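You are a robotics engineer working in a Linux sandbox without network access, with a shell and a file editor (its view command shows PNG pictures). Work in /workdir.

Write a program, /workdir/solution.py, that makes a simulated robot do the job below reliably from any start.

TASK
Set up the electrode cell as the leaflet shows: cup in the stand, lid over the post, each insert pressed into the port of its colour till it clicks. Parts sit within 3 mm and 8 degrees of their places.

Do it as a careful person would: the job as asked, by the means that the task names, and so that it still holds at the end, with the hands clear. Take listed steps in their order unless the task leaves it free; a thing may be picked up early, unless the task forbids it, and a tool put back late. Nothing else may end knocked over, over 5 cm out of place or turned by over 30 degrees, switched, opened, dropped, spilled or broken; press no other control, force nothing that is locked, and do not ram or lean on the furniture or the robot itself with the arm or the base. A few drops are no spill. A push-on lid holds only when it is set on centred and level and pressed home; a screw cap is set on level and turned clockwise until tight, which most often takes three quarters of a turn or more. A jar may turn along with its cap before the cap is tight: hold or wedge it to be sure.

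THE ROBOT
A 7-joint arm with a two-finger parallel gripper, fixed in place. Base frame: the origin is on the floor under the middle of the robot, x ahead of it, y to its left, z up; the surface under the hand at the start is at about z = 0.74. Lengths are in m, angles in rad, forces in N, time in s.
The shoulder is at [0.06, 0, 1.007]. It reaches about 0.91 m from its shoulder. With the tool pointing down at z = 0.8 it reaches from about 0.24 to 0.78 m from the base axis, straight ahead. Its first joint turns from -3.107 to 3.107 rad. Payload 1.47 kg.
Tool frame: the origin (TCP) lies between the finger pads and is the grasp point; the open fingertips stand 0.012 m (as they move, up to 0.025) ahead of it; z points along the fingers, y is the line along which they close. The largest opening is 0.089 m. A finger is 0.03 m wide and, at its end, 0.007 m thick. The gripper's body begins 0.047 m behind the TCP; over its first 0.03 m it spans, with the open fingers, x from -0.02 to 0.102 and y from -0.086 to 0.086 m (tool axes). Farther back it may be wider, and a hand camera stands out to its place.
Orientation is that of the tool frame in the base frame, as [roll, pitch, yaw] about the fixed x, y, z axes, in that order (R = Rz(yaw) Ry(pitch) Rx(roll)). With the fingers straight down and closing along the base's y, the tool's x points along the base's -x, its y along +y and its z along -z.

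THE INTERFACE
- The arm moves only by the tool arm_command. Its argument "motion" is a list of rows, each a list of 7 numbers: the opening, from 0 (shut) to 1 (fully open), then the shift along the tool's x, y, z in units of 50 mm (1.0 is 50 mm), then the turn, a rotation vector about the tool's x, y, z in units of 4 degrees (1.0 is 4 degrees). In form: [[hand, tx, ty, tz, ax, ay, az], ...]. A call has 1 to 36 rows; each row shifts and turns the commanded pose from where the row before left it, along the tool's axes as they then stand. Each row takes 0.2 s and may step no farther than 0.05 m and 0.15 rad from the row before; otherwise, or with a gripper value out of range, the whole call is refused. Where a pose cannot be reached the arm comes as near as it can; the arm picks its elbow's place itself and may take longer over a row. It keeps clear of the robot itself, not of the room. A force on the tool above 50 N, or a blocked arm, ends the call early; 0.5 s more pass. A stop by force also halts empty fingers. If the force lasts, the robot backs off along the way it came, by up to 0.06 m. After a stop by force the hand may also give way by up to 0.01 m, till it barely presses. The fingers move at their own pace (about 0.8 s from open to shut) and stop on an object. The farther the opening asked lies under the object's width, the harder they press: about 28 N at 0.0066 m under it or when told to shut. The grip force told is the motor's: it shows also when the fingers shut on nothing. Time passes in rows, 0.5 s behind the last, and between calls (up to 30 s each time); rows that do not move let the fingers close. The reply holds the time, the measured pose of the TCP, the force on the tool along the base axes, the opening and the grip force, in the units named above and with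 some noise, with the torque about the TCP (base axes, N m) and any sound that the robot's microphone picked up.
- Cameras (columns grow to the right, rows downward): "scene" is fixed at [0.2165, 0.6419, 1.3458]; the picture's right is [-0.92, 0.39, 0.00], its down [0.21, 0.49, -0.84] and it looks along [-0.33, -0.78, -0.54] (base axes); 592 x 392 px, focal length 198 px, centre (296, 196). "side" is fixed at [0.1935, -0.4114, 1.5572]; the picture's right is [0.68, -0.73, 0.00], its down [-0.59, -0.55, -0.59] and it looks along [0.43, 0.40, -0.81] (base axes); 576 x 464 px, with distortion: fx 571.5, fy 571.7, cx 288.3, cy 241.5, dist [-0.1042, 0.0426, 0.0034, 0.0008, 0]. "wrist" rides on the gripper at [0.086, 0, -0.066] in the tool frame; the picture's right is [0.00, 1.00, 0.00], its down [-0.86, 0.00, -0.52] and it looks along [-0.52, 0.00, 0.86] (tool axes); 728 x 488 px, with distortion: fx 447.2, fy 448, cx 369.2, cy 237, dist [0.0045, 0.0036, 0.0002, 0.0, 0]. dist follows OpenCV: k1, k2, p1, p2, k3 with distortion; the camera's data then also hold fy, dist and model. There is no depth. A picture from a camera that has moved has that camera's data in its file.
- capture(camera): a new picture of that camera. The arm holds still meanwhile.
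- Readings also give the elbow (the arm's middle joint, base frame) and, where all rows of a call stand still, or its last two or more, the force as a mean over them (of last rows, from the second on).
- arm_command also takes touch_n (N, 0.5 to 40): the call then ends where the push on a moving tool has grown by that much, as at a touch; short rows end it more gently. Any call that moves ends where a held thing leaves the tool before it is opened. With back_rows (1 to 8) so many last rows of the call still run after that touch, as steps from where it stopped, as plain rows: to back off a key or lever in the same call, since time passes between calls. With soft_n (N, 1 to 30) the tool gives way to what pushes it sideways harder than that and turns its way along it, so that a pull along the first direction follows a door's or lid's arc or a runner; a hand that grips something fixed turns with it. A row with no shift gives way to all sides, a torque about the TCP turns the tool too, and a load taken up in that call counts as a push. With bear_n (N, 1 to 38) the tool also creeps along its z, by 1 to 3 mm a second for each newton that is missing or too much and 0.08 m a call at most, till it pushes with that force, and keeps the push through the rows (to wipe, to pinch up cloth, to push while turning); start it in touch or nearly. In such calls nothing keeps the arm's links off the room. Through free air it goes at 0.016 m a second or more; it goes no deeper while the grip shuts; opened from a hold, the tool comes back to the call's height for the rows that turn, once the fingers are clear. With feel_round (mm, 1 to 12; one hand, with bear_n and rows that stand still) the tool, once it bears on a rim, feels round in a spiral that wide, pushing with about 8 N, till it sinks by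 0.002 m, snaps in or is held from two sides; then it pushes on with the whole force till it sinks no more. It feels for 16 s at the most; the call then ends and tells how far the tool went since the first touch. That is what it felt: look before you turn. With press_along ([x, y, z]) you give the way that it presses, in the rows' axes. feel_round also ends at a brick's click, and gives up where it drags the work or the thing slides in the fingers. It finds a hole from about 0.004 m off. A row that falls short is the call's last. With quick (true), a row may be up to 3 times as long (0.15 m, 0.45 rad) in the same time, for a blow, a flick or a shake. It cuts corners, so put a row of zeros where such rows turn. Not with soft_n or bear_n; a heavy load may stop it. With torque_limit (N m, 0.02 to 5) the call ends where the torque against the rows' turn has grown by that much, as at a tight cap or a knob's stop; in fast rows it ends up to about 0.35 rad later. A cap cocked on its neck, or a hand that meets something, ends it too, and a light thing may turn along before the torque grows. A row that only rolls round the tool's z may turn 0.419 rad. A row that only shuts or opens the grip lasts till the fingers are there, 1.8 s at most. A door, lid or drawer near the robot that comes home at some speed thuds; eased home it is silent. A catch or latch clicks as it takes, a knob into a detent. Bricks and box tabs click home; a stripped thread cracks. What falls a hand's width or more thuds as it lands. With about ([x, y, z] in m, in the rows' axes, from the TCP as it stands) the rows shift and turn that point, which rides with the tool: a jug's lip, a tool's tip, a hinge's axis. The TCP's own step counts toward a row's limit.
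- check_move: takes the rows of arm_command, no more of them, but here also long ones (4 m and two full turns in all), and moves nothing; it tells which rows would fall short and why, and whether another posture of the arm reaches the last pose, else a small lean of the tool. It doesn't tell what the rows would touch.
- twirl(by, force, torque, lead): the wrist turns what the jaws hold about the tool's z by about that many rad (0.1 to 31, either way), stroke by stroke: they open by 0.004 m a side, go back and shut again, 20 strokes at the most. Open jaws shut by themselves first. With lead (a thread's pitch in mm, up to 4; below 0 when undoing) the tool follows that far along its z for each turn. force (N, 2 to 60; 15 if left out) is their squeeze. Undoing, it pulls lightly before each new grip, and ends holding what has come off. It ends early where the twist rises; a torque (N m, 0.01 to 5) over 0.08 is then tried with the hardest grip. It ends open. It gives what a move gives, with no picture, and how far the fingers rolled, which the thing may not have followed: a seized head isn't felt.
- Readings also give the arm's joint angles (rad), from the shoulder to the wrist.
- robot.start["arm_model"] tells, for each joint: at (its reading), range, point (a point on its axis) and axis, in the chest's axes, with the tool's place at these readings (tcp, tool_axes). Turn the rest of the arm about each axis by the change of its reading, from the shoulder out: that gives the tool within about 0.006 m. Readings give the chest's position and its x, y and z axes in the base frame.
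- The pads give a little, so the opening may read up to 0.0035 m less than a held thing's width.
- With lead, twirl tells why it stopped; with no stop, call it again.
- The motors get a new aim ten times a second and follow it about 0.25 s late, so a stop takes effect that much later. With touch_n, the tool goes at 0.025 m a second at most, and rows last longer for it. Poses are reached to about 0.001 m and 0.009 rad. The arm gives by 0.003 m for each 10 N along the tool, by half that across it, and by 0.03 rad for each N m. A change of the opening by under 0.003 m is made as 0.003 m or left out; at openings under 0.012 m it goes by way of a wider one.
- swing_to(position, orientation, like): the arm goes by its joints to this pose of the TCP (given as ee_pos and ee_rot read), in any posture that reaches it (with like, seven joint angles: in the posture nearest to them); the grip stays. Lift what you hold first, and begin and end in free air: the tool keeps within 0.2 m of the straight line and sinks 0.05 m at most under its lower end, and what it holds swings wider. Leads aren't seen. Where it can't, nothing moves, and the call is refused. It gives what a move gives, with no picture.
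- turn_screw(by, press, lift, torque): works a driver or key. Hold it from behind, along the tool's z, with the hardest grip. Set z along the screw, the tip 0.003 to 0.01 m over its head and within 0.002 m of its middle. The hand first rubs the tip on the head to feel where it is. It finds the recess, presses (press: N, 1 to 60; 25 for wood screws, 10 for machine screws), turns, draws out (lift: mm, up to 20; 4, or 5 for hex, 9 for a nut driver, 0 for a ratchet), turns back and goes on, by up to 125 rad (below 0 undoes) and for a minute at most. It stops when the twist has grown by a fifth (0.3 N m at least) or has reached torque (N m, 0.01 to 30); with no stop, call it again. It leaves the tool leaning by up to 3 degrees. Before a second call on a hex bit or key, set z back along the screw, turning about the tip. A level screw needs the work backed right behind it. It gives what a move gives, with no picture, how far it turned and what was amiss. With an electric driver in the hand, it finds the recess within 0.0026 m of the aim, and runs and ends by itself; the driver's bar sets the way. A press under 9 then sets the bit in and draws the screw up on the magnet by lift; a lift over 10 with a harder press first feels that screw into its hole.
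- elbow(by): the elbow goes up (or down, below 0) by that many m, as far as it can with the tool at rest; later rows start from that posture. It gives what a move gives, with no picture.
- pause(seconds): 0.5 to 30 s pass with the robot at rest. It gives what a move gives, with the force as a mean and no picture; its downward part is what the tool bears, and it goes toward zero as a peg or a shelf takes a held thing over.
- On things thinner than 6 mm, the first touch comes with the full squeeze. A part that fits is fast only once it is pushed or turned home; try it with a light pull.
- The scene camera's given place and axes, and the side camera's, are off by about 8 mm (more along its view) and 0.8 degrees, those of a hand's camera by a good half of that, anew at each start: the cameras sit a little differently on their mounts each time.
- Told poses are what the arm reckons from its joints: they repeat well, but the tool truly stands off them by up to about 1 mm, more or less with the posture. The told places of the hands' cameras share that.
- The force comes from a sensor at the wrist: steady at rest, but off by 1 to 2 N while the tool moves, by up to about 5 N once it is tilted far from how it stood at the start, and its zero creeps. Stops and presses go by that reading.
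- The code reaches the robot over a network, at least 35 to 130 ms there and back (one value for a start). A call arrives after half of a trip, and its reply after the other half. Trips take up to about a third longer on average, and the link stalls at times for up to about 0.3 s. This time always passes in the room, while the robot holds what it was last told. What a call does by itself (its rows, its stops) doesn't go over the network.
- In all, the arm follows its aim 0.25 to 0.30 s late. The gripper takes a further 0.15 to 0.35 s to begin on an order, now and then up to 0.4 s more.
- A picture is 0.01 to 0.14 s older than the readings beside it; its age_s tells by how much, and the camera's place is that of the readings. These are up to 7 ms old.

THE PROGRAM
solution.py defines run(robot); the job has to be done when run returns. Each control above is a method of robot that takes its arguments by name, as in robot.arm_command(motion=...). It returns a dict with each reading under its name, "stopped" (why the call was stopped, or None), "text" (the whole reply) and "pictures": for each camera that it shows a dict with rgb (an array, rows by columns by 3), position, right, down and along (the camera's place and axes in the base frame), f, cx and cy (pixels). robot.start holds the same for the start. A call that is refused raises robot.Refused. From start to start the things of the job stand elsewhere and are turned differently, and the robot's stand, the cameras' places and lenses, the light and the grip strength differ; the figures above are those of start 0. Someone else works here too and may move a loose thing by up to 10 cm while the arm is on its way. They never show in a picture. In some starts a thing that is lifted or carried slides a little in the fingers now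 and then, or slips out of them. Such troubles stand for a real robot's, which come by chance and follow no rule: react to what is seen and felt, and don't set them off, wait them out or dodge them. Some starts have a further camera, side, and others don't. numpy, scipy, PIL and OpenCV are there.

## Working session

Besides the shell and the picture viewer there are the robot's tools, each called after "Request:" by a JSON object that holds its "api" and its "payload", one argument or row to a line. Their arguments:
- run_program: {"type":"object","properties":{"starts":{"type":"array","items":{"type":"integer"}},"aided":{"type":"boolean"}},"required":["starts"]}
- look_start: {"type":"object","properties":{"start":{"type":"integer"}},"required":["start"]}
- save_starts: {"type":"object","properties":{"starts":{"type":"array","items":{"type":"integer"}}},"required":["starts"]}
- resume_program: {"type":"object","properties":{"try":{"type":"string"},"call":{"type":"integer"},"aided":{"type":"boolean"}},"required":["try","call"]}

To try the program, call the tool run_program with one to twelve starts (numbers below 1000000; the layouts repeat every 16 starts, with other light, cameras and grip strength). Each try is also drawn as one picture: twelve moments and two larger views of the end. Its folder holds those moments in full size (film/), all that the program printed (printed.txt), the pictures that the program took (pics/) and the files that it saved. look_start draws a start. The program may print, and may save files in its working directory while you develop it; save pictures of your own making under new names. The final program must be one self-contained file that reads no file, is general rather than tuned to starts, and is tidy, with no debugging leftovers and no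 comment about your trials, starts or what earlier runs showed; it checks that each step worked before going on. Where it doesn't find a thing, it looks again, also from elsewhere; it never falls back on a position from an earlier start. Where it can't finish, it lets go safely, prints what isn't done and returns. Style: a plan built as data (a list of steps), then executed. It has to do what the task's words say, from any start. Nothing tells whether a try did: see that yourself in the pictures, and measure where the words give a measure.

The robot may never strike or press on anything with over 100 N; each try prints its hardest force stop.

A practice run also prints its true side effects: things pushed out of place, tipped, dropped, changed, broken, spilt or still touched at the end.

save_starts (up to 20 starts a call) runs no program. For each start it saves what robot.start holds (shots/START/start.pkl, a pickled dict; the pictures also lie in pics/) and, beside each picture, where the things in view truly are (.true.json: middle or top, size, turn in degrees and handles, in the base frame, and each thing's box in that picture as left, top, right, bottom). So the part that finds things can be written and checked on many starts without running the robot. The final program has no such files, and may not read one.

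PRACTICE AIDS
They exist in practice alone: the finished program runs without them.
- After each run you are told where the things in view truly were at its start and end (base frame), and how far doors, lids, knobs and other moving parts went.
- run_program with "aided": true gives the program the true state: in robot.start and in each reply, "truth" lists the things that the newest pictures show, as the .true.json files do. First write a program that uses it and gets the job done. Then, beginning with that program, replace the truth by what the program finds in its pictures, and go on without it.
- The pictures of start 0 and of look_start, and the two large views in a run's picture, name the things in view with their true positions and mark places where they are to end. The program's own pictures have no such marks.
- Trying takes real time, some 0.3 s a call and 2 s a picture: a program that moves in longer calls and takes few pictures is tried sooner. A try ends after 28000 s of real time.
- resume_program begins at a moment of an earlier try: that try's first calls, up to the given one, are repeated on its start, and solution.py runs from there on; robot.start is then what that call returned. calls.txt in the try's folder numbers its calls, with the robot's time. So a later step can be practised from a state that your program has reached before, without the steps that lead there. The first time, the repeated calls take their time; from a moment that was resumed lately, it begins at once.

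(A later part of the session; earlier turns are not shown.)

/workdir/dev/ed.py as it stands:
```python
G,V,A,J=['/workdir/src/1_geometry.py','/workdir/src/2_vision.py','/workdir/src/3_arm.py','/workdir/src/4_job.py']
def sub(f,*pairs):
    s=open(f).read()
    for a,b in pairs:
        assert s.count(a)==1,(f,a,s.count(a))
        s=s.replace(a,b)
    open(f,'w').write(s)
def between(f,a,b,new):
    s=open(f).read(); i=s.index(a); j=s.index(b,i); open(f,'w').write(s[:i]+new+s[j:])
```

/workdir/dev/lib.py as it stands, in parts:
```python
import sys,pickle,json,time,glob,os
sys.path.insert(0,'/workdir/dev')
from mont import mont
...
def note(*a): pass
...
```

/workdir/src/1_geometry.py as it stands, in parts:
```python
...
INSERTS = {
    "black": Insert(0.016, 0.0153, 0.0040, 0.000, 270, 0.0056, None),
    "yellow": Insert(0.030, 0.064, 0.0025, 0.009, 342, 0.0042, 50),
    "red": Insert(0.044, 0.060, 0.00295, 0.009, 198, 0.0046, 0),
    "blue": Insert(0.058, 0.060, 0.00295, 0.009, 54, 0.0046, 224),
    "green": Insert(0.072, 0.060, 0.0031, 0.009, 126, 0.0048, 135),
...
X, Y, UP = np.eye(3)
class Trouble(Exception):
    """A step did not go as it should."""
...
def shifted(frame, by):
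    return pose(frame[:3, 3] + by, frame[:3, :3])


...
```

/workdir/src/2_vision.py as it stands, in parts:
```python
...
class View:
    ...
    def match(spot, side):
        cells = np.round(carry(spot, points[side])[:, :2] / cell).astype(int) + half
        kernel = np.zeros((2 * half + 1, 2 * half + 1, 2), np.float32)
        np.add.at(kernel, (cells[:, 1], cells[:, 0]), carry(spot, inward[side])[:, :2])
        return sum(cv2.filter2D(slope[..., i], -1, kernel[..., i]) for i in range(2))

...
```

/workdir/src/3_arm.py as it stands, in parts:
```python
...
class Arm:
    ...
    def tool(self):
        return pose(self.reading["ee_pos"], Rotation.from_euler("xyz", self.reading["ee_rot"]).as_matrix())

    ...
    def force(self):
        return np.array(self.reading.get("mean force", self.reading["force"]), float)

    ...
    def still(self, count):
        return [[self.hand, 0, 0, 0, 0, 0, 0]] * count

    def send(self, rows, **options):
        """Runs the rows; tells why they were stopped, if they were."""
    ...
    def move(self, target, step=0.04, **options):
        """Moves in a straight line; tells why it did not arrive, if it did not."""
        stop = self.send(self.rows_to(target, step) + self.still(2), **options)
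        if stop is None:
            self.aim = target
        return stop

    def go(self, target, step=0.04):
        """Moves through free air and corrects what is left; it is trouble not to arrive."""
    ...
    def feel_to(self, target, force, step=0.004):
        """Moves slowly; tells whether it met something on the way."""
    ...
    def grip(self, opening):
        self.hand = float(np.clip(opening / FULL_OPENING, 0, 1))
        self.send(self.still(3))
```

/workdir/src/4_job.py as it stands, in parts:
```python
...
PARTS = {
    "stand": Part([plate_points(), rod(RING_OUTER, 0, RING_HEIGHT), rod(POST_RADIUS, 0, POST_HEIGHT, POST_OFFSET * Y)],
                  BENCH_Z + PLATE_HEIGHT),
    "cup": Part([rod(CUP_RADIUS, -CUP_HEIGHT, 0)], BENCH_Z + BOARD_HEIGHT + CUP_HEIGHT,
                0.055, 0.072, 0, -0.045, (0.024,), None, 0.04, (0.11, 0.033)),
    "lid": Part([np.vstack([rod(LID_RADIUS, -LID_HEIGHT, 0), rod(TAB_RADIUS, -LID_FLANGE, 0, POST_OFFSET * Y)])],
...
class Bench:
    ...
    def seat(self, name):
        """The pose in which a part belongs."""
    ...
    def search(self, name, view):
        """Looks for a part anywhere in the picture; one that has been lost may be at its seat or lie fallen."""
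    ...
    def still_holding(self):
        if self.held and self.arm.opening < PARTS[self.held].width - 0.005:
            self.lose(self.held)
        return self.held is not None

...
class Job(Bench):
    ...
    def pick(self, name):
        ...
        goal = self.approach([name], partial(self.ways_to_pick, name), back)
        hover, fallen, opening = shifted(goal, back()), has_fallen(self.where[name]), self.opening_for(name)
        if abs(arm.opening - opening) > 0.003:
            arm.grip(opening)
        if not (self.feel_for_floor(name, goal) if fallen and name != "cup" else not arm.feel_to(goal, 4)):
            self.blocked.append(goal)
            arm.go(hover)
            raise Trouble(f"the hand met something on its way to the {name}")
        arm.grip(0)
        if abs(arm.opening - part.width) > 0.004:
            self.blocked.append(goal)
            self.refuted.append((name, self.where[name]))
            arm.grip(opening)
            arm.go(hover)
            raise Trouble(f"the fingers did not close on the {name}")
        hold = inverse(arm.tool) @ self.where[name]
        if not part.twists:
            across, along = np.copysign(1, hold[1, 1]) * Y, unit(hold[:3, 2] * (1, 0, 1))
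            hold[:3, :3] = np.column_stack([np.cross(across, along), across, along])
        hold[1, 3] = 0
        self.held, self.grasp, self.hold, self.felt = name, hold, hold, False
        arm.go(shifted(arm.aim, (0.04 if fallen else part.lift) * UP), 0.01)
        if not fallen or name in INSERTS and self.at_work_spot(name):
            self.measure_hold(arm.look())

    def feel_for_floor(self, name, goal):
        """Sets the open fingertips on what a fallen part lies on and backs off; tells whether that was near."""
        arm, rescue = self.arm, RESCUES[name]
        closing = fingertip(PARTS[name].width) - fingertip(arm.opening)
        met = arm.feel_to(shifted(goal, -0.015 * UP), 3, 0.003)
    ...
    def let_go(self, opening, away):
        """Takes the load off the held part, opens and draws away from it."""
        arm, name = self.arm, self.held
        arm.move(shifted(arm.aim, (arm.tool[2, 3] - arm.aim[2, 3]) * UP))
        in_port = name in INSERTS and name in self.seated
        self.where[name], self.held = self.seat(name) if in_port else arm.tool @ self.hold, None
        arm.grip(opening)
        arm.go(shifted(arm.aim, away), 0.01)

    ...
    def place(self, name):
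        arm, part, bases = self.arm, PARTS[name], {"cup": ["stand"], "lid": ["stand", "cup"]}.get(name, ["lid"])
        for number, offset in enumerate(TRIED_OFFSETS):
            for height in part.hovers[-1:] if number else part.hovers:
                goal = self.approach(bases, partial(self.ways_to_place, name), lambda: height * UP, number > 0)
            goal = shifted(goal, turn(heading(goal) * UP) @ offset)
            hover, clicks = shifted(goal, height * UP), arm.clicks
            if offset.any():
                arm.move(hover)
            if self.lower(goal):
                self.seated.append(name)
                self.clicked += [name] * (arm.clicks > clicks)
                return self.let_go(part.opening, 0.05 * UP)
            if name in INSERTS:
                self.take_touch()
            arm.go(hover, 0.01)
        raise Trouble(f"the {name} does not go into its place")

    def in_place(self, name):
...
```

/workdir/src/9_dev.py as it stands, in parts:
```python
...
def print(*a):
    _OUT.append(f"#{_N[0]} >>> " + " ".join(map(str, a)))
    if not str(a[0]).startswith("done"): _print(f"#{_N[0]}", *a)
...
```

```bash
cd /workdir; ls runs | tail -30; cat dev/sumr.py | head -40; for d in runs/*018*; do echo $d; grep -B1 -A1 " press " $d/notes.txt | cut -c1-190 | head -40; done
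```

```text
016_start81
016_start82
016_start83
016_start86
016_start88
016_start92
016_start95
017_start200
017_start201
017_start202
017_start203
017_start204
017_start205
017_start206
017_start207
017_start208
017_start209
017_start210
017_start211
018_start200
018_start201
019_start201
020_start112
020_start113
020_start115
020_start118
020_start119
020_start121
020_start124
020_start127
import sys,glob,re
for r in sorted(glob.glob('/workdir/runs/'+sys.argv[1])):
    out=[]; on=False
    for l in open(r+'/notes.txt'):
        if l.startswith('  .'): continue
        if 'DROP' in l or 'left the' in l: on=True
        if not on: continue
        l=l.strip()
        if '>>>' in l: out.append(l.split()[0]+'<'+re.sub(r'; the commanded.*|stopped in row \d+: ','',l.split('>>> ')[1].split(': ',1)[-1])[:60]+'>')
        elif ' search ' in l:
            m=re.match(r'(#\d+) search \w+ \[(\S+) (\S+) (\S+)\] h(\S+) z\[(\S+) (\S+)\] s(\S+)/',l)
            out.append('-' if not m else f"{m[1]}[{float(m[2]):.0f},{float(m[3]):.0f},{float(m[4]):.0f} t{float(m[6]):.1f},{float(m[7]):.1f} s{m[8]}]")
        elif 'set down' in l: out.append('SET')
    print(r.split('_start')[1],' '.join(out)[:int(sys.argv[2]) if len(sys.argv)>2 else 700])
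runs/018_start200
runs/018_start201
  .139 t238.5 arm_c 16 ['touch_n=3.5'] p[0.5832, 0.0165, 0.886] F[-0.1, 0.3, 0.1] w0.0052 g0.1 j7 1.403 {'stopped in row 14': 'the force on the tool changed by as much as was asked; the comm
#139 press black (0.41 -0.56 1.28) True
  .140 t239.8 arm_c 3  p[0.5833, 0.0166, 0.8859] F[-0.28, 0.39, 1.74] w0.0052 g0.5 j7 1.403 
--
  .152 t255.2 arm_c 3  p[0.5834, 0.0162, 0.8841] F[-1.16, 1.65, 18.24] w0.0052 g0.6 j7 1.398 {'heard': 'snap'}
#152 press black (0.61 -0.86 -0.62) (-1.29 1.06 18.55) 1
  .153 t257.3 arm_c 7  p[0.5828, 0.0166, 0.9192] F[0.27, 0.48, -0.48] w0.0056 g0.1 j7 1.44 
--
  .182 t314.0 arm_c 16 ['touch_n=3.5'] p[0.5945, 0.0014, 0.9001] F[0.0, 0.2, 0.8] w0.0048 g0.0 j7 0.876 {'stopped in row 14': 'the force on the tool changed by as much as was asked; the comm
#182 press yellow (0.56 0.14 1.39) True
  .183 t315.3 arm_c 3  p[0.5944, 0.0014, 0.9] F[-0.22, 0.24, 2.03] w0.0052 g0.5 j7 0.876 
--
  .196 t332.1 arm_c 3  p[0.5947, 0.001, 0.8984] F[-0.75, -0.2, 18.29] w0.0052 g0.6 j7 0.876 {'heard': 'snap'}
#196 press yellow (0.76 -0.26 -0.31) (-1.01 -0.87 19.07) 1
  .197 t334.2 arm_c 7  p[0.5943, 0.0012, 0.9335] F[-0.01, 0.24, -0.28] w0.0056 g0.1 j7 0.902 
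--
  .226 t387.9 arm_c 16 ['touch_n=3.5'] p[0.5937, 0.0306, 0.9141] F[0.1, -0.3, 0.1] w0.0052 g0.2 j7 1.187 {'stopped in row 14': 'the force on the tool changed by as much as was asked; the com
#226 press red (0.84 0.21 1.65) True
  .227 t389.2 arm_c 3  p[0.5938, 0.0306, 0.914] F[0.09, -0.12, 1.86] w0.0048 g0.0 j7 1.187 
--
  .235 t399.4 arm_c 3  p[0.5936, 0.0308, 0.9124] F[0.24, 0.05, 11.37] w0.0044 g0.0 j7 1.194 {'heard': 'snap'}
#235 press red (0.74 0.41 -0.05) (-0.17 0.33 11.92) 1
  .236 t401.5 arm_c 7  p[0.5928, 0.0303, 0.9474] F[-0.04, 0.12, -0.33] w0.0052 g0.0 j7 1.216 
--
  .265 t456.4 arm_c 16 ['touch_n=3.5'] p[0.6126, 0.0065, 0.9279] F[0.5, 0.0, 0.6] w0.0056 g0.5 j7 -0.6 {'stopped in row 14': 'the force on the tool changed by as much as was asked; the comma
#265 press blue (1.11 -0.31 0.91) True
  .266 t457.7 arm_c 3  p[0.6121, 0.0068, 0.9277] F[0.38, -0.14, 1.97] w0.0052 g0.5 j7 -0.6 
--
  .275 t469.2 arm_c 3  p[0.6129, 0.0061, 0.9264] F[-0.51, -0.36, 12.02] w0.0048 g0.9 j7 -0.602 {'heard': 'snap'}
#275 press blue (1.41 -0.71 -0.59) (-0.53 -0.54 12.17) 1
  .276 t471.3 arm_c 7  p[0.6119, 0.0063, 0.9618] F[0.05, 0.39, -0.18] w0.0056 g0.0 j7 -0.588 
--
  .305 t526.0 arm_c 16 ['touch_n=3.5'] p[0.611, 0.0252, 0.9422] F[0.4, 0.5, 0.4] w0.0052 g0.1 j7 -1.569 {'stopped in row 14': 'the force on the tool changed by as much as was asked; the comm
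#305 press green (0.34 -0.29 1.65) True
  .306 t527.2 arm_c 3  p[0.6108, 0.0251, 0.942] F[0.45, 0.47, 1.64] w0.0048 g0.3 j7 -1.569 
--
  .322 t547.8 arm_c 3  p[0.6115, 0.0254, 0.9402] F[-0.25, 0.48, 19.96] w0.0052 g0.7 j7 -1.567 {'heard': 'snap'}
#322 press green (0.84 -0.09 -0.35) (-0.22 0.11 20.18) 1
  .323 t550.1 arm_c 8  p[0.6102, 0.0254, 0.9754] F[0.17, 0.22, 0.0] w0.0052 g0.1 j7 -1.564 
```

```bash
cd /workdir; grep -n "DROP" runs/020_start112/notes.txt; tail -75 runs/020_start112/notes.txt | cut -c1-210
```

```text
270:#207 DROP yellow [0.5883, -0.3043, 1.0242]
#267 set down yellow (-0.046 -0.07 2.03) (0.30 1.53 0.48)
  .268 t503.5 arm_c 3  p[0.3546, 0.3014, 0.7675] F[0.52, -0.08, 0.48] w0.0128 g27.9 j7 1.204 
  .269 t505.1 arm_c 3  p[0.3546, 0.3013, 0.7675] F[0.47, -0.08, 0.5] w0.0296 g0.0 j7 1.204 
  .270 t507.2 arm_c 8  p[0.3544, 0.3012, 0.8272] F[0.11, -0.1, 0.78] w0.0296 g0.1 j7 1.421 
  .271 t508.4 arm_c 3  p[0.3544, 0.3013, 0.8271] F[0.23, -0.01, 0.63] w0.0296 g0.0 j7 1.421 
  .272 t510.2 arm_c 6  p[0.3541, 0.3019, 0.9648] F[-0.09, 0.07, 1.11] w0.0296 g0.1 j7 1.709 
  .273 t511.4 arm_c 3  p[0.3674, 0.2901, 0.9649] F[0.24, 0.38, 0.86] w0.0296 g0.1 j7 1.669 
  .274 t518.4 arm_c 32 ['touch_n=8'] p[0.367, 0.2898, 0.8179] F[0.31, 0.42, 0.79] w0.0296 g0.0 j7 1.321 
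#275 track yellow [342.5 313.5 747.4] h-38.8 z[0.779 -0.627] s0.20/86 [344.3 313.1 749.6] h-37.6 z[0.793 -0.610] s0.51/86
#275 search yellow [345.2 315.1 747.9] h-42.2 z[0.740 -0.672] s0.94/86
#275 approach ['yellow'] (2.33 3.38 0.24) 1.504 [369.3 293.2 768.1] h137.8 z[0.016 -0.014] (0.30 1.55 0.49) 0
  .276 t519.8 arm_c 3  p[0.3695, 0.2938, 0.8181] F[0.21, -0.16, 0.81] w0.0296 g0.0 j7 1.351 
  .277 t524.3 arm_c 24 ['touch_n=3'] p[0.3692, 0.2935, 0.7656] F[0.3, 0.2, 1.0] w0.0296 g0.1 j7 1.189 {'stopped in row 20': 'the force on the tool changed by as much as was asked; the commanded p'}
#277 floor yellow True -1.291 (0.30 0.20 1.00)
  .278 t525.5 arm_c 3  p[0.3691, 0.2935, 0.7666] F[0.45, 0.16, 0.74] w0.0296 g0.0 j7 1.192 
  .279 t527.3 arm_c 3  p[0.3691, 0.2935, 0.7666] F[0.42, 0.14, 0.71] w0.0128 g27.7 j7 1.192 
  .280 t529.2 arm_c 7  p[0.3691, 0.2939, 0.8061] F[0.3, -0.03, 0.67] w0.0128 g27.4 j7 1.319 
#281 slid? [344.8 315.9 787.0] h-42.6 z[0.736 -0.677] s0.83/35 [345.1 315.6 787.3] h-42.6 z[0.736 -0.677] s0.83/35
#281 hold yellow moved (-0.85 -0.18 -0.55) (0.15 -0.029 -0.000) [-33.2 0.2 18.4] h-179.9 z[1.000 0.003] s0.83/35
  .282 t531.9 arm_c 9  p[0.369, 0.2947, 0.9724] F[0.1, -0.08, 0.85] w0.0128 g27.8 j7 1.698 
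  .283 t536.5 arm_c 20  p[0.5373, -0.03, 1.044] F[0.69, 0.11, 0.82] w0.0128 g27.6 j7 -0.962 
  .284 t541.3 arm_c 21 ['touch_n=8'] p[0.5377, -0.0307, 0.9506] F[0.4, 0.2, 0.95] w0.0128 g27.9 j7 -1.431 
#285 slid? [548.0 -15.5 917.3] h57.1 z[0.000 0.005] s0.77/35 [548.4 -14.8 916.0] h57.1 z[0.006 0.014] s0.83/35
#285 hold yellow moved (0.08 -0.07 -0.07) (-0.12 -0.07 0.000) [-33.3 0.3 18.5] h-180.0 z[1.000 0.000] s0.77/35
#285 track lid [561.7 -21.3 845.3] h177.3 z[0.001 0.003] s0.00/0 [561.7 -21.3 845.3] h177.3 z[0.001 0.003] s0.00/0
#285 track stand [563.1 -21.7 762.8] h176.2 z[-0.000 -0.000] s0.00/0 [563.1 -21.7 762.8] h176.2 z[-0.000 -0.000] s0.00/0
#285 search stand None
  .286 t543.7 arm_c 6  p[0.5375, -0.0308, 1.0439] F[0.79, 0.52, 0.89] w0.0128 g27.7 j7 -1.264 
  .287 t547.2 arm_c 14  p[0.5193, -0.0121, 1.0683] F[-0.15, 0.08, 0.22] w0.0128 g28.0 j7 0.269 
  .288 t548.4 arm_c 3  p[0.5183, -0.0122, 1.0683] F[0.08, 0.21, 0.08] w0.0128 g27.8 j7 0.269 
#289 track lid [561.2 -22.2 845.7] h177.2 z[-0.003 0.013] s1.00/315 [561.2 -22.2 845.7] h177.2 z[-0.002 0.013] s1.00/315
#289 approach ['lid'] (18.08 -19.41 -117.34) 85.178 [536.4 -31.6 879.0] h-122.8 z[0.541 0.841] (0.17 0.18 0.24) 0.571
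  .290 t552.0 arm_c 14  p[0.5366, -0.0313, 1.0433] F[0.28, 0.62, 0.8] w0.0128 g27.7 j7 -1.302 
  .291 t556.7 arm_c 21 ['touch_n=8'] p[0.5358, -0.0317, 0.9506] F[0.38, 0.32, 0.93] w0.0128 g28.6 j7 -1.475 
#292 slid? [546.2 -16.9 917.2] h57.2 z[-0.004 0.017] s0.83/35 [546.5 -16.2 915.9] h57.2 z[0.002 0.026] s0.86/35
#292 hold yellow moved (-0.049 -0.06 0.028) (-0.06 0.039 0.000) [-33.2 0.3 18.4] h180.0 z[1.000 -0.001] s0.83/35
#292 track lid [561.2 -22.2 845.7] h177.2 z[-0.003 0.013] s0.00/0 [561.2 -22.2 845.7] h177.2 z[-0.003 0.013] s0.00/0
#292 track stand [563.1 -21.7 762.8] h176.2 z[-0.000 -0.000] s0.00/0 [563.1 -21.7 762.8] h176.2 z[-0.000 -0.000] s0.00/0
#292 search stand None
#292 approach ['lid'] (0.58 0.12 0.32) 0.247 [536.4 -31.6 878.9] h-122.8 z[0.541 0.841] (0.17 0.18 0.24) 0.582
  .293 t558.6 arm_c 3  p[0.5358, -0.0318, 0.9504] F[0.48, 0.45, 1.04] w0.0128 g27.7 j7 -1.475 
  .294 t564.3 arm_c 31 ['touch_n=3.5'] p[0.5364, -0.0329, 0.8801] F[0.6, 0.5, 2.3] w0.0128 g27.9 j7 -1.644 {'stopped in row 26': 'the force on the tool changed by as much as was asked; the commanded p'}
#294 lower (0.024 -1.32 1.18) True
  .295 t565.5 arm_c 3  p[0.5364, -0.0328, 0.88] F[0.56, 0.5, 3.87] w0.0128 g28.4 j7 -1.646 
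  .296 t566.7 arm_c 3  p[0.5364, -0.0328, 0.8799] F[0.56, 0.33, 5.91] w0.0128 g28.1 j7 -1.648 
  .297 t567.9 arm_c 3  p[0.5364, -0.0327, 0.8798] F[0.51, 0.19, 7.69] w0.0128 g28.1 j7 -1.649 
  .298 t569.1 arm_c 3  p[0.5364, -0.0326, 0.8797] F[0.47, -0.04, 9.57] w0.0128 g28.0 j7 -1.651 
#298 lower (0.024 -1.02 0.78) (-0.010 -0.49 8.53)
  .299 t570.3 arm_c 3  p[0.5365, -0.0327, 0.8799] F[0.63, 0.19, 4.39] w0.0128 g28.0 j7 -1.646 
  .300 t571.9 arm_c 3  p[0.5355, -0.0329, 0.8791] F[0.63, 0.33, 1.89] w0.0215 g0.2 j7 -1.648 
  .301 t574.1 arm_c 8  p[0.5356, -0.0328, 0.9295] F[0.77, 0.51, 0.95] w0.0215 g0.0 j7 -1.557 
#301 >>> done: yellow insert in its port
  .302 t575.6 arm_c 3  p[0.5356, -0.0328, 0.9295] F[0.82, 0.36, 0.87] w0.0067 g0.0 j7 -1.559 
  .303 t577.1 arm_c 4  p[0.5355, -0.0332, 0.9959] F[0.25, 0.28, 0.98] w0.0067 g0.0 j7 -1.436 
  .304 t580.7 arm_c 15  p[0.5468, -0.0163, 0.9716] F[0.48, 0.1, 0.59] w0.0067 g0.1 j7 -0.752 
  .305 t583.3 arm_c 10 ['touch_n=8'] p[0.5466, -0.0162, 0.9353] F[0.28, -0.04, 0.51] w0.0067 g0.1 j7 -0.714 
#306 track lid [561.4 -21.9 844.9] h177.7 z[0.003 -0.001] s0.98/268 [561.4 -21.9 844.9] h177.7 z[0.003 -0.001] s0.98/268
#306 approach ['lid'] (0.46 -0.38 -0.69) 0.876 [547.1 -16.6 899.6] h-122.3 z[-0.003 0.001] (0.21 -1.04 0.93) 0.057
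  .307 t584.9 arm_c 3  p[0.5468, -0.0166, 0.9344] F[0.56, 0.03, 0.63] w0.0067 g0.1 j7 -0.724 
  .308 t588.2 arm_c 16 ['touch_n=3.5'] p[0.5473, -0.0162, 0.9003] F[0.3, 0.2, 1.0] w0.0067 g0.0 j7 -0.679 {'stopped in row 14': 'the force on the tool changed by as much as was asked; the commanded p'}
#308 press yellow (0.24 0.38 0.69) True
  .309 t590.0 arm_c 3  p[0.5474, -0.0161, 0.9001] F[0.19, 0.42, 3.01] w0.0041 g19.4 j7 -0.679 
  .310 t591.2 arm_c 3  p[0.5471, -0.0161, 0.9] F[0.66, 0.4, 4.83] w0.0041 g19.8 j7 -0.679 
  .311 t592.4 arm_c 3  p[0.5477, -0.016, 0.9] F[-0.29, 0.0, 7.21] w0.0041 g19.5 j7 -0.677 
  .312 t593.5 arm_c 3  p[0.5478, -0.0159, 0.8999] F[-0.5, -0.03, 9.03] w0.0041 g19.9 j7 -0.677 
  .313 t594.7 arm_c 3  p[0.5475, -0.0158, 0.8999] F[0.07, 0.14, 10.25] w0.0041 g19.7 j7 -0.677 
  .314 t595.9 arm_c 3  p[0.5476, -0.0162, 0.8998] F[-0.15, 0.83, 12.04] w0.0041 g19.5 j7 -0.679 
  .315 t597.1 arm_c 3  p[0.5478, -0.016, 0.8998] F[-0.67, 0.03, 14.22] w0.0041 g19.5 j7 -0.675 
  .316 t598.3 arm_c 3  p[0.548, -0.016, 0.9] F[-0.62, 0.11, 14.23] w0.0041 g19.5 j7 -0.675 
  .317 t599.5 arm_c 3  p[0.5478, -0.0158, 0.8999] F[-0.29, -0.05, 15.85] w0.0041 g19.9 j7 -0.675 
  .318 t600.7 arm_c 3  p[0.548, -0.0161, 0.8999] F[-0.77, 0.71, 17.76] w0.0041 g19.7 j7 -0.677 
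  .319 t601.9 arm_c 3  p[0.5473, -0.0157, 0.8988] F[-0.39, 0.15, 17.62] w0.0041 g19.8 j7 -0.675 {'heard': 'snap'}
#319 press yellow (0.24 0.88 -0.81) (-0.95 0.12 16.99) 1
  .320 t603.9 arm_c 7  p[0.5478, -0.0159, 0.9349] F[0.4, 0.24, -0.33] w0.0041 g19.6 j7 -0.71 
#320 >>> done: yellow insert clicked home
```

```bash
cd /workdir; grep -n "DROP" runs/020_start115/notes.txt; awk '/DROP/{on=1} on' runs/020_start115/notes.txt | cut -c1-200 | head -70
```

```text
216:#165 DROP yellow [0.6355, -0.3251, 1.0218]
#165 DROP yellow [0.6355, -0.3251, 1.0218]
  .166 t262.8 arm_c 6  p[0.6355, -0.3251, 1.0218] F[-0.01, 0.18, -0.18] w0.0 g22.3 j7 0.682 
#166 >>> yellow insert in its port: the hand was stopped on its way: practice drop
  .167 t264.4 arm_c 4  p[0.6357, -0.3247, 1.0618] F[-0.21, 0.51, 0.31] w0.0 g22.9 j7 0.724 
#168 search yellow [637.0 -322.1 815.4] h-0.0 z[0.000 0.000] s0.81/74
  .169 t266.1 arm_c 3  p[0.6356, -0.3247, 1.0619] F[0.11, 0.05, -0.15] w0.0366 g0.1 j7 0.726 
  .170 t274.2 arm_c 33 ['touch_n=8'] p[0.638, -0.3219, 0.9099] F[0.05, -0.02, -0.19] w0.0366 g0.1 j7 0.656 
  .171 t275.4 arm_c 3  p[0.6365, -0.3216, 0.9093] F[0.02, -0.1, 0.01] w0.0366 g0.0 j7 0.654 
#172 track yellow [637.1 -322.0 815.8] h0.0 z[0.007 0.003] s0.64/75 [637.1 -322.2 815.9] h0.0 z[0.008 0.004] s0.71/75
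#172 search yellow [636.5 -322.8 814.5] h-0.0 z[0.000 0.000] s0.97/74
#172 approach ['yellow'] (0.003 -1.15 -1.86) 0.175 [636.5 -322.8 857.4] h105.0 z[0.000 0.000] (0.06 0.80 1.13) 0.766
  .173 t278.7 arm_c 3  p[0.6362, -0.3231, 0.9071] F[0.0, 0.0, -0.2] w0.0366 g0.0 j7 0.653 
  .174 t282.3 arm_c 15 ['touch_n=4'] p[0.6362, -0.3227, 0.8582] F[0.14, -0.06, -0.14] w0.0366 g0.1 j7 0.639 
  .175 t284.1 arm_c 3  p[0.6363, -0.3227, 0.8583] F[0.53, -0.18, -0.02] w0.0133 g27.9 j7 0.639 
  .176 t286.7 arm_c 10  p[0.6364, -0.323, 0.9372] F[0.09, 0.03, -2.61] w0.0129 g27.9 j7 0.663 
#177 slid? [636.1 -323.3 893.5] h-75.0 z[0.000 0.002] s0.34/62 [636.0 -322.6 892.5] h-75.0 z[-0.000 0.002] s0.35/63
#177 slid? [636.1 -323.3 893.5] h-75.0 z[0.000 0.002] s0.34/62 [636.6 -325.2 895.5] h-75.0 z[-0.030 0.105] s0.44/62
#177 hold yellow moved (0.07 -0.36 0.11) (-0.07 -0.022 0.000) [0.3 0.4 43.7] h-180.0 z[-0.003 -0.001] s0.34/62
  .178 t289.6 arm_c 6  p[0.633, -0.3205, 1.0227] F[0.24, 0.13, -2.46] w0.0129 g27.9 j7 0.686 
  .179 t294.4 arm_c 21  p[0.7186, -0.0607, 1.0215] F[0.46, 0.25, -3.06] w0.0129 g28.0 j7 -1.197 
  .180 t295.7 arm_c 15 ['touch_n=8'] p[0.7189, -0.0609, 1.0117] F[0.7, 0.0, -0.3] w0.0 g23.2 j7 -1.196 {'heard': 'thud, thud', 'stopped in row 4': 'the force on the tool changed by as much as was aske
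  .181 t296.9 arm_c 3  p[0.7192, -0.0609, 1.0224] F[0.03, 0.11, -0.24] w0.0 g22.5 j7 -1.197 
#181 >>> yellow insert in its port: something is in the hand's way
  .182 t298.4 arm_c 4  p[0.7187, -0.0605, 1.0624] F[-0.12, -0.04, 0.09] w0.0 g22.5 j7 -1.199 
#183 search yellow None
  .184 t301.6 arm_c 12  p[0.6789, -0.0542, 1.0679] F[0.46, 0.36, -1.43] w0.0 g22.7 j7 -0.017 
  .185 t302.8 arm_c 3  p[0.679, -0.0542, 1.0667] F[0.33, 0.32, -1.57] w0.0 g22.8 j7 -0.017 
  .186 t305.2 arm_c 3  p[0.6788, -0.0543, 1.0668] F[0.49, 0.38, -1.56] w0.0888 g0.1 j7 -0.007 
#187 search yellow [576.9 -239.1 815.5] h-0.0 z[0.000 0.000] s0.90/30
  .188 t307.6 arm_c 3  p[0.6788, -0.0543, 1.0668] F[0.47, 0.4, -1.53] w0.0363 g0.0 j7 -0.007 
  .189 t311.3 arm_c 9  p[0.5761, -0.2392, 0.9384] F[-0.06, -0.11, -0.47] w0.0363 g0.1 j7 -0.49 
  .190 t313.5 arm_c 8 ['touch_n=8'] p[0.577, -0.2389, 0.911] F[0.13, -0.04, 0.01] w0.0363 g0.1 j7 -0.496 
#191 track yellow [576.7 -238.4 815.5] h-0.0 z[-0.000 0.000] s0.03/75 [577.0 -235.9 815.5] h-0.0 z[0.000 -0.000] s0.13/76
#191 search yellow [580.9 -234.1 814.9] h-0.0 z[0.000 0.000] s0.84/76
#191 approach ['yellow'] (3.91 4.78 -0.19) 0.257 [580.9 -234.1 860.8] h-180.0 z[0.000 0.000] (0.14 -0.42 0.93) 0.914
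  .192 t317.2 arm_c 3  p[0.5811, -0.2345, 0.9114] F[0.14, 0.01, -0.03] w0.0363 g0.0 j7 -0.483 
#193 track yellow [580.4 -234.3 814.6] h-0.0 z[0.001 -0.010] s0.86/74 [580.4 -234.3 814.6] h-0.0 z[0.001 -0.011] s0.87/75
#193 approach ['yellow'] (-0.54 -0.86 -0.89) 0.701 [580.5 -234.8 860.5] h180.0 z[-0.001 0.011] (0.14 -0.43 0.94) 0.917
  .194 t320.9 arm_c 3  p[0.58, -0.235, 0.9101] F[-0.1, -0.07, 0.02] w0.0363 g0.1 j7 -0.496 
  .195 t324.5 arm_c 15 ['touch_n=4'] p[0.5801, -0.2343, 0.8613] F[0.07, -0.19, -0.15] w0.0363 g0.0 j7 -0.506 
  .196 t327.1 arm_c 3  p[0.58, -0.2343, 0.8617] F[-0.02, -0.19, -0.02] w0.0129 g28.0 j7 -0.504 
  .197 t330.4 arm_c 10  p[0.5805, -0.235, 0.9407] F[0.02, -0.09, -2.6] w0.0129 g27.8 j7 -0.49 
#198 slid? [581.1 -234.2 893.6] h0.1 z[-0.002 -0.013] s0.09/66 [580.4 -234.3 896.1] h0.1 z[0.003 -0.013] s0.51/65
#198 slid? [581.1 -234.2 893.6] h0.1 z[-0.002 -0.013] s0.09/66 [580.5 -234.3 896.6] h0.1 z[0.050 -0.019] s0.77/65
#198 hold yellow moved (-0.63 0.17 3.02) (0.37 3.04 -0.009) [0.1 -0.2 44.1] h-180.0 z[0.047 0.006] s0.77/65
  .199 t332.3 arm_c 6  p[0.5809, -0.236, 0.9438] F[-0.3, 0.3, 0.2] w0.0 g22.8 j7 -0.492 {'heard': 'thud, thud', 'stopped in row 1': 'the force on the tool passed its limit at 50 N (the readings are fr
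#199 >>> yellow insert in its port: the hand was stopped on its way: stopped in row 1: the force on the tool passed its limit at 50 N (the readings are from after the stop); the commanded pose is now 
  .200 t333.8 arm_c 4  p[0.5806, -0.2348, 0.9808] F[0.0, -0.11, 0.06] w0.0 g23.0 j7 -0.485 
#201 search yellow None
  .202 t336.0 arm_c 7  p[0.5449, -0.2146, 1.0647] F[0.4, 0.56, -1.29] w0.0 g22.3 j7 0.052 
  .203 t337.2 arm_c 3  p[0.5449, -0.2169, 1.0668] F[0.65, 0.71, -1.56] w0.0 g23.1 j7 0.051 
  .204 t338.4 arm_c 3  p[0.5448, -0.2169, 1.0667] F[0.6, 0.72, -1.58] w0.0 g22.9 j7 0.045 
  .205 t340.4 arm_c 3  p[0.5448, -0.2169, 1.0668] F[0.58, 0.69, -1.6] w0.0888 g0.1 j7 0.045 
#206 search yellow None
  .207 t344.0 arm_c 13  p[0.6653, -0.1295, 1.0397] F[-0.01, 0.25, 0.04] w0.0888 g0.1 j7 -1.072 
  .208 t345.2 arm_c 3  p[0.6653, -0.1295, 1.0398] F[0.0, 0.08, 0.06] w0.0888 g0.1 j7 -1.07 
#209 search yellow None
  .210 t348.4 arm_c 12  p[0.513, -0.1186, 1.0405] F[0.01, 0.25, -0.2] w0.0888 g0.1 j7 -2.265 
  .211 t349.6 arm_c 3  p[0.5131, -0.1185, 1.0405] F[0.21, 0.09, -0.34] w0.0888 g0.2 j7 -2.274 
#212 search yellow [459.3 -91.9 815.3] h-0.0 z[0.000 0.000] s0.83/30
  .213 t352.2 arm_c 3  p[0.5131, -0.1185, 1.0405] F[0.18, 0.13, -0.36] w0.0366 g0.1 j7 -2.274 
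  .214 t355.0 arm_c 6  p[0.4582, -0.0919, 0.9117] F[0.17, 0.04, -0.59] w0.0366 g0.0 j7 -2.323 
  .215 t356.2 arm_c 3  p[0.4598, -0.0921, 0.9119] F[0.11, 0.06, -0.25] w0.0366 g0.1 j7 -2.323 
#216 track yellow [458.9 -92.2 815.4] h-0.0 z[0.000 -0.000] s0.05/75 [459.8 -91.0 815.1] h-0.0 z[-0.001 0.000] s0.08/75
#216 search yellow [460.5 -116.5 758.3] h140.3 z[-0.769 0.639] s0.88/85
#216 approach ['yellow'] (-10.86 -14.78 -84.06) 159.800 [448.9 -106.9 777.8] h140.3 z[0.001 -0.001] (0.32 0.43 0.50) 0.000
  .217 t357.9 arm_c 4  p[0.4587, -0.0915, 0.9642] F[-0.26, 0.1, -0.07] w0.0366 g0.0 j7 -2.316 
  .218 t363.3 arm_c 24  p[0.4492, -0.1071, 0.9643] F[0.21, -0.05, -0.21] w0.0366 g0.0 j7 0.389 
  .219 t369.9 arm_c 30 ['touch_n=8'] p[0.4491, -0.1066, 0.8269] F[0.14, -0.08, -0.39] w0.0366 g0.0 j7 0.424 
#220 track yellow [461.2 -116.2 757.5] h142.5 z[-0.793 0.608] s0.44/86 [459.4 -116.5 755.8] h139.3 z[-0.758 0.653] s0.41/86
```

```bash
cd /workdir; python3 - <<'E'
import glob,re,collections
c=collections.Counter(); bad=[]
for f in sorted(glob.glob('runs/*/notes.txt')):
    L=open(f).read().splitlines()
    for i,l in enumerate(L):
        m=re.match(r'#\d+ press (\w+) \(.*\) \(.*\) (\d)',l)
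        if m:
            p=L[i-1]; mm=re.search(r' w(\S+) g(\S+)',p)
            if mm:
                c[(mm[1],float(mm[2])>5)]+=1
                if float(mm[2])>3: bad.append((f,m[1],mm[1],mm[2]))
print(sorted(c.items())); print(bad)
E
```

```text
[(('0.0027', False), 1), (('0.0029', False), 1), (('0.0032', False), 7), (('0.0035', False), 2), (('0.0036', False), 5), (('0.0037', False), 3), (('0.0039', False), 6), (('0.004', False), 8), (('0.0041', False), 6), (('0.0041', True), 1), (('0.0043', False), 11), (('0.0044', False), 25), (('0.0045', False), 9), (('0.0047', False), 16), (('0.0048', False), 36), (('0.0049', False), 11), (('0.005', False), 2), (('0.0051', False), 18), (('0.0052', False), 30), (('0.0053', False), 33), (('0.0055', False), 8), (('0.0056', False), 12), (('0.0057', False), 5), (('0.0059', False), 5), (('0.006', False), 5), (('0.0061', False), 6), (('0.0063', False), 2), (('0.0064', False), 6), (('0.0065', False), 3)]
[('runs/020_start112/notes.txt', 'yellow', '0.0041', '19.8')]
```

```bash
cd /workdir; cp -r src old/src_ctx_b; python3 - <<'E'
import sys; sys.path.insert(0,'/workdir/dev')
from ed import *
sub(A,('''        self.send(self.still(3))
''','''        self.send(self.still(3))

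    def release(self, opening):
        """Takes the downward load off the fingers, then opens them."""
        self.move(shifted(self.aim, (self.tool[2, 3] - self.aim[2, 3]) * UP))
        self.grip(opening)
'''))
sub(J,('''        """Takes the load off the held part, opens and draws away from it."""
        arm, name = self.arm, self.held
        arm.move(shifted(arm.aim, (arm.tool[2, 3] - arm.aim[2, 3]) * UP))
        in_port = name in INSERTS and name in self.seated
        self.where[name], self.held = self.seat(name) if in_port else arm.tool @ self.hold, None
        arm.grip(opening)
''','''        """Opens round the held part and draws away from it."""
        arm, name = self.arm, self.held
        arm.release(opening)
        in_port = name in INSERTS and name in self.seated
        self.where[name], self.held = self.seat(name) if in_port else arm.tool @ self.hold, None
'''),
('''        arm.grip(0)
        if abs(arm.opening - part.width) > 0.004:''','''        rest = arm.force
        arm.grip(0)
        if abs(arm.opening - part.width) > 0.004:'''),
('''        arm.go(shifted(arm.aim, (0.04 if fallen else part.lift) * UP), 0.01)
''','''        arm.go(shifted(arm.aim, (0.04 if fallen else part.lift) * UP), 0.01)
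        note("load", name, rest[2] - arm.force[2])
        if name in INSERTS and not fallen and rest[2] - arm.force[2] > 1.5 and self.still_holding():
            self.blocked.append(goal)
            arm.feel_to(goal, 6)
            self.let_go(opening, 0.05 * UP)
            raise Trouble(f"the {name} insert takes something along")
'''),
('''        arm.go(hover, 0.01)
        if not met:
''','''        if arm.reading["finger_force"] > 5:
            arm.release(PARTS[colour].opening)
        arm.go(hover, 0.01)
        if not met:
'''))
E
python3 dev/clean.py; grep -h -A3 "w0.01[23]. g2" runs/018_start201/notes.txt | head -3 | cut -c1-150
```

```text
unused ['run']
unused local cup_outline {'_eye'}
undefined []
1579 lines
  .118 t202.9 arm_c 3  p[0.6469, -0.2787, 0.8437] F[-0.07, 0.18, -0.15] w0.0128 g28.2 j7 0.841 
  .119 t204.8 arm_c 6  p[0.6465, -0.2789, 0.8743] F[0.34, 0.28, -0.68] w0.0128 g28.3 j7 0.846 
#120 hold black moved (0.68 0.14 0.011) (0.07 -0.25 0.000) [-0.8 0.1 29.5] h-0.0 z[0.005 -0.001] s1.00/56
```

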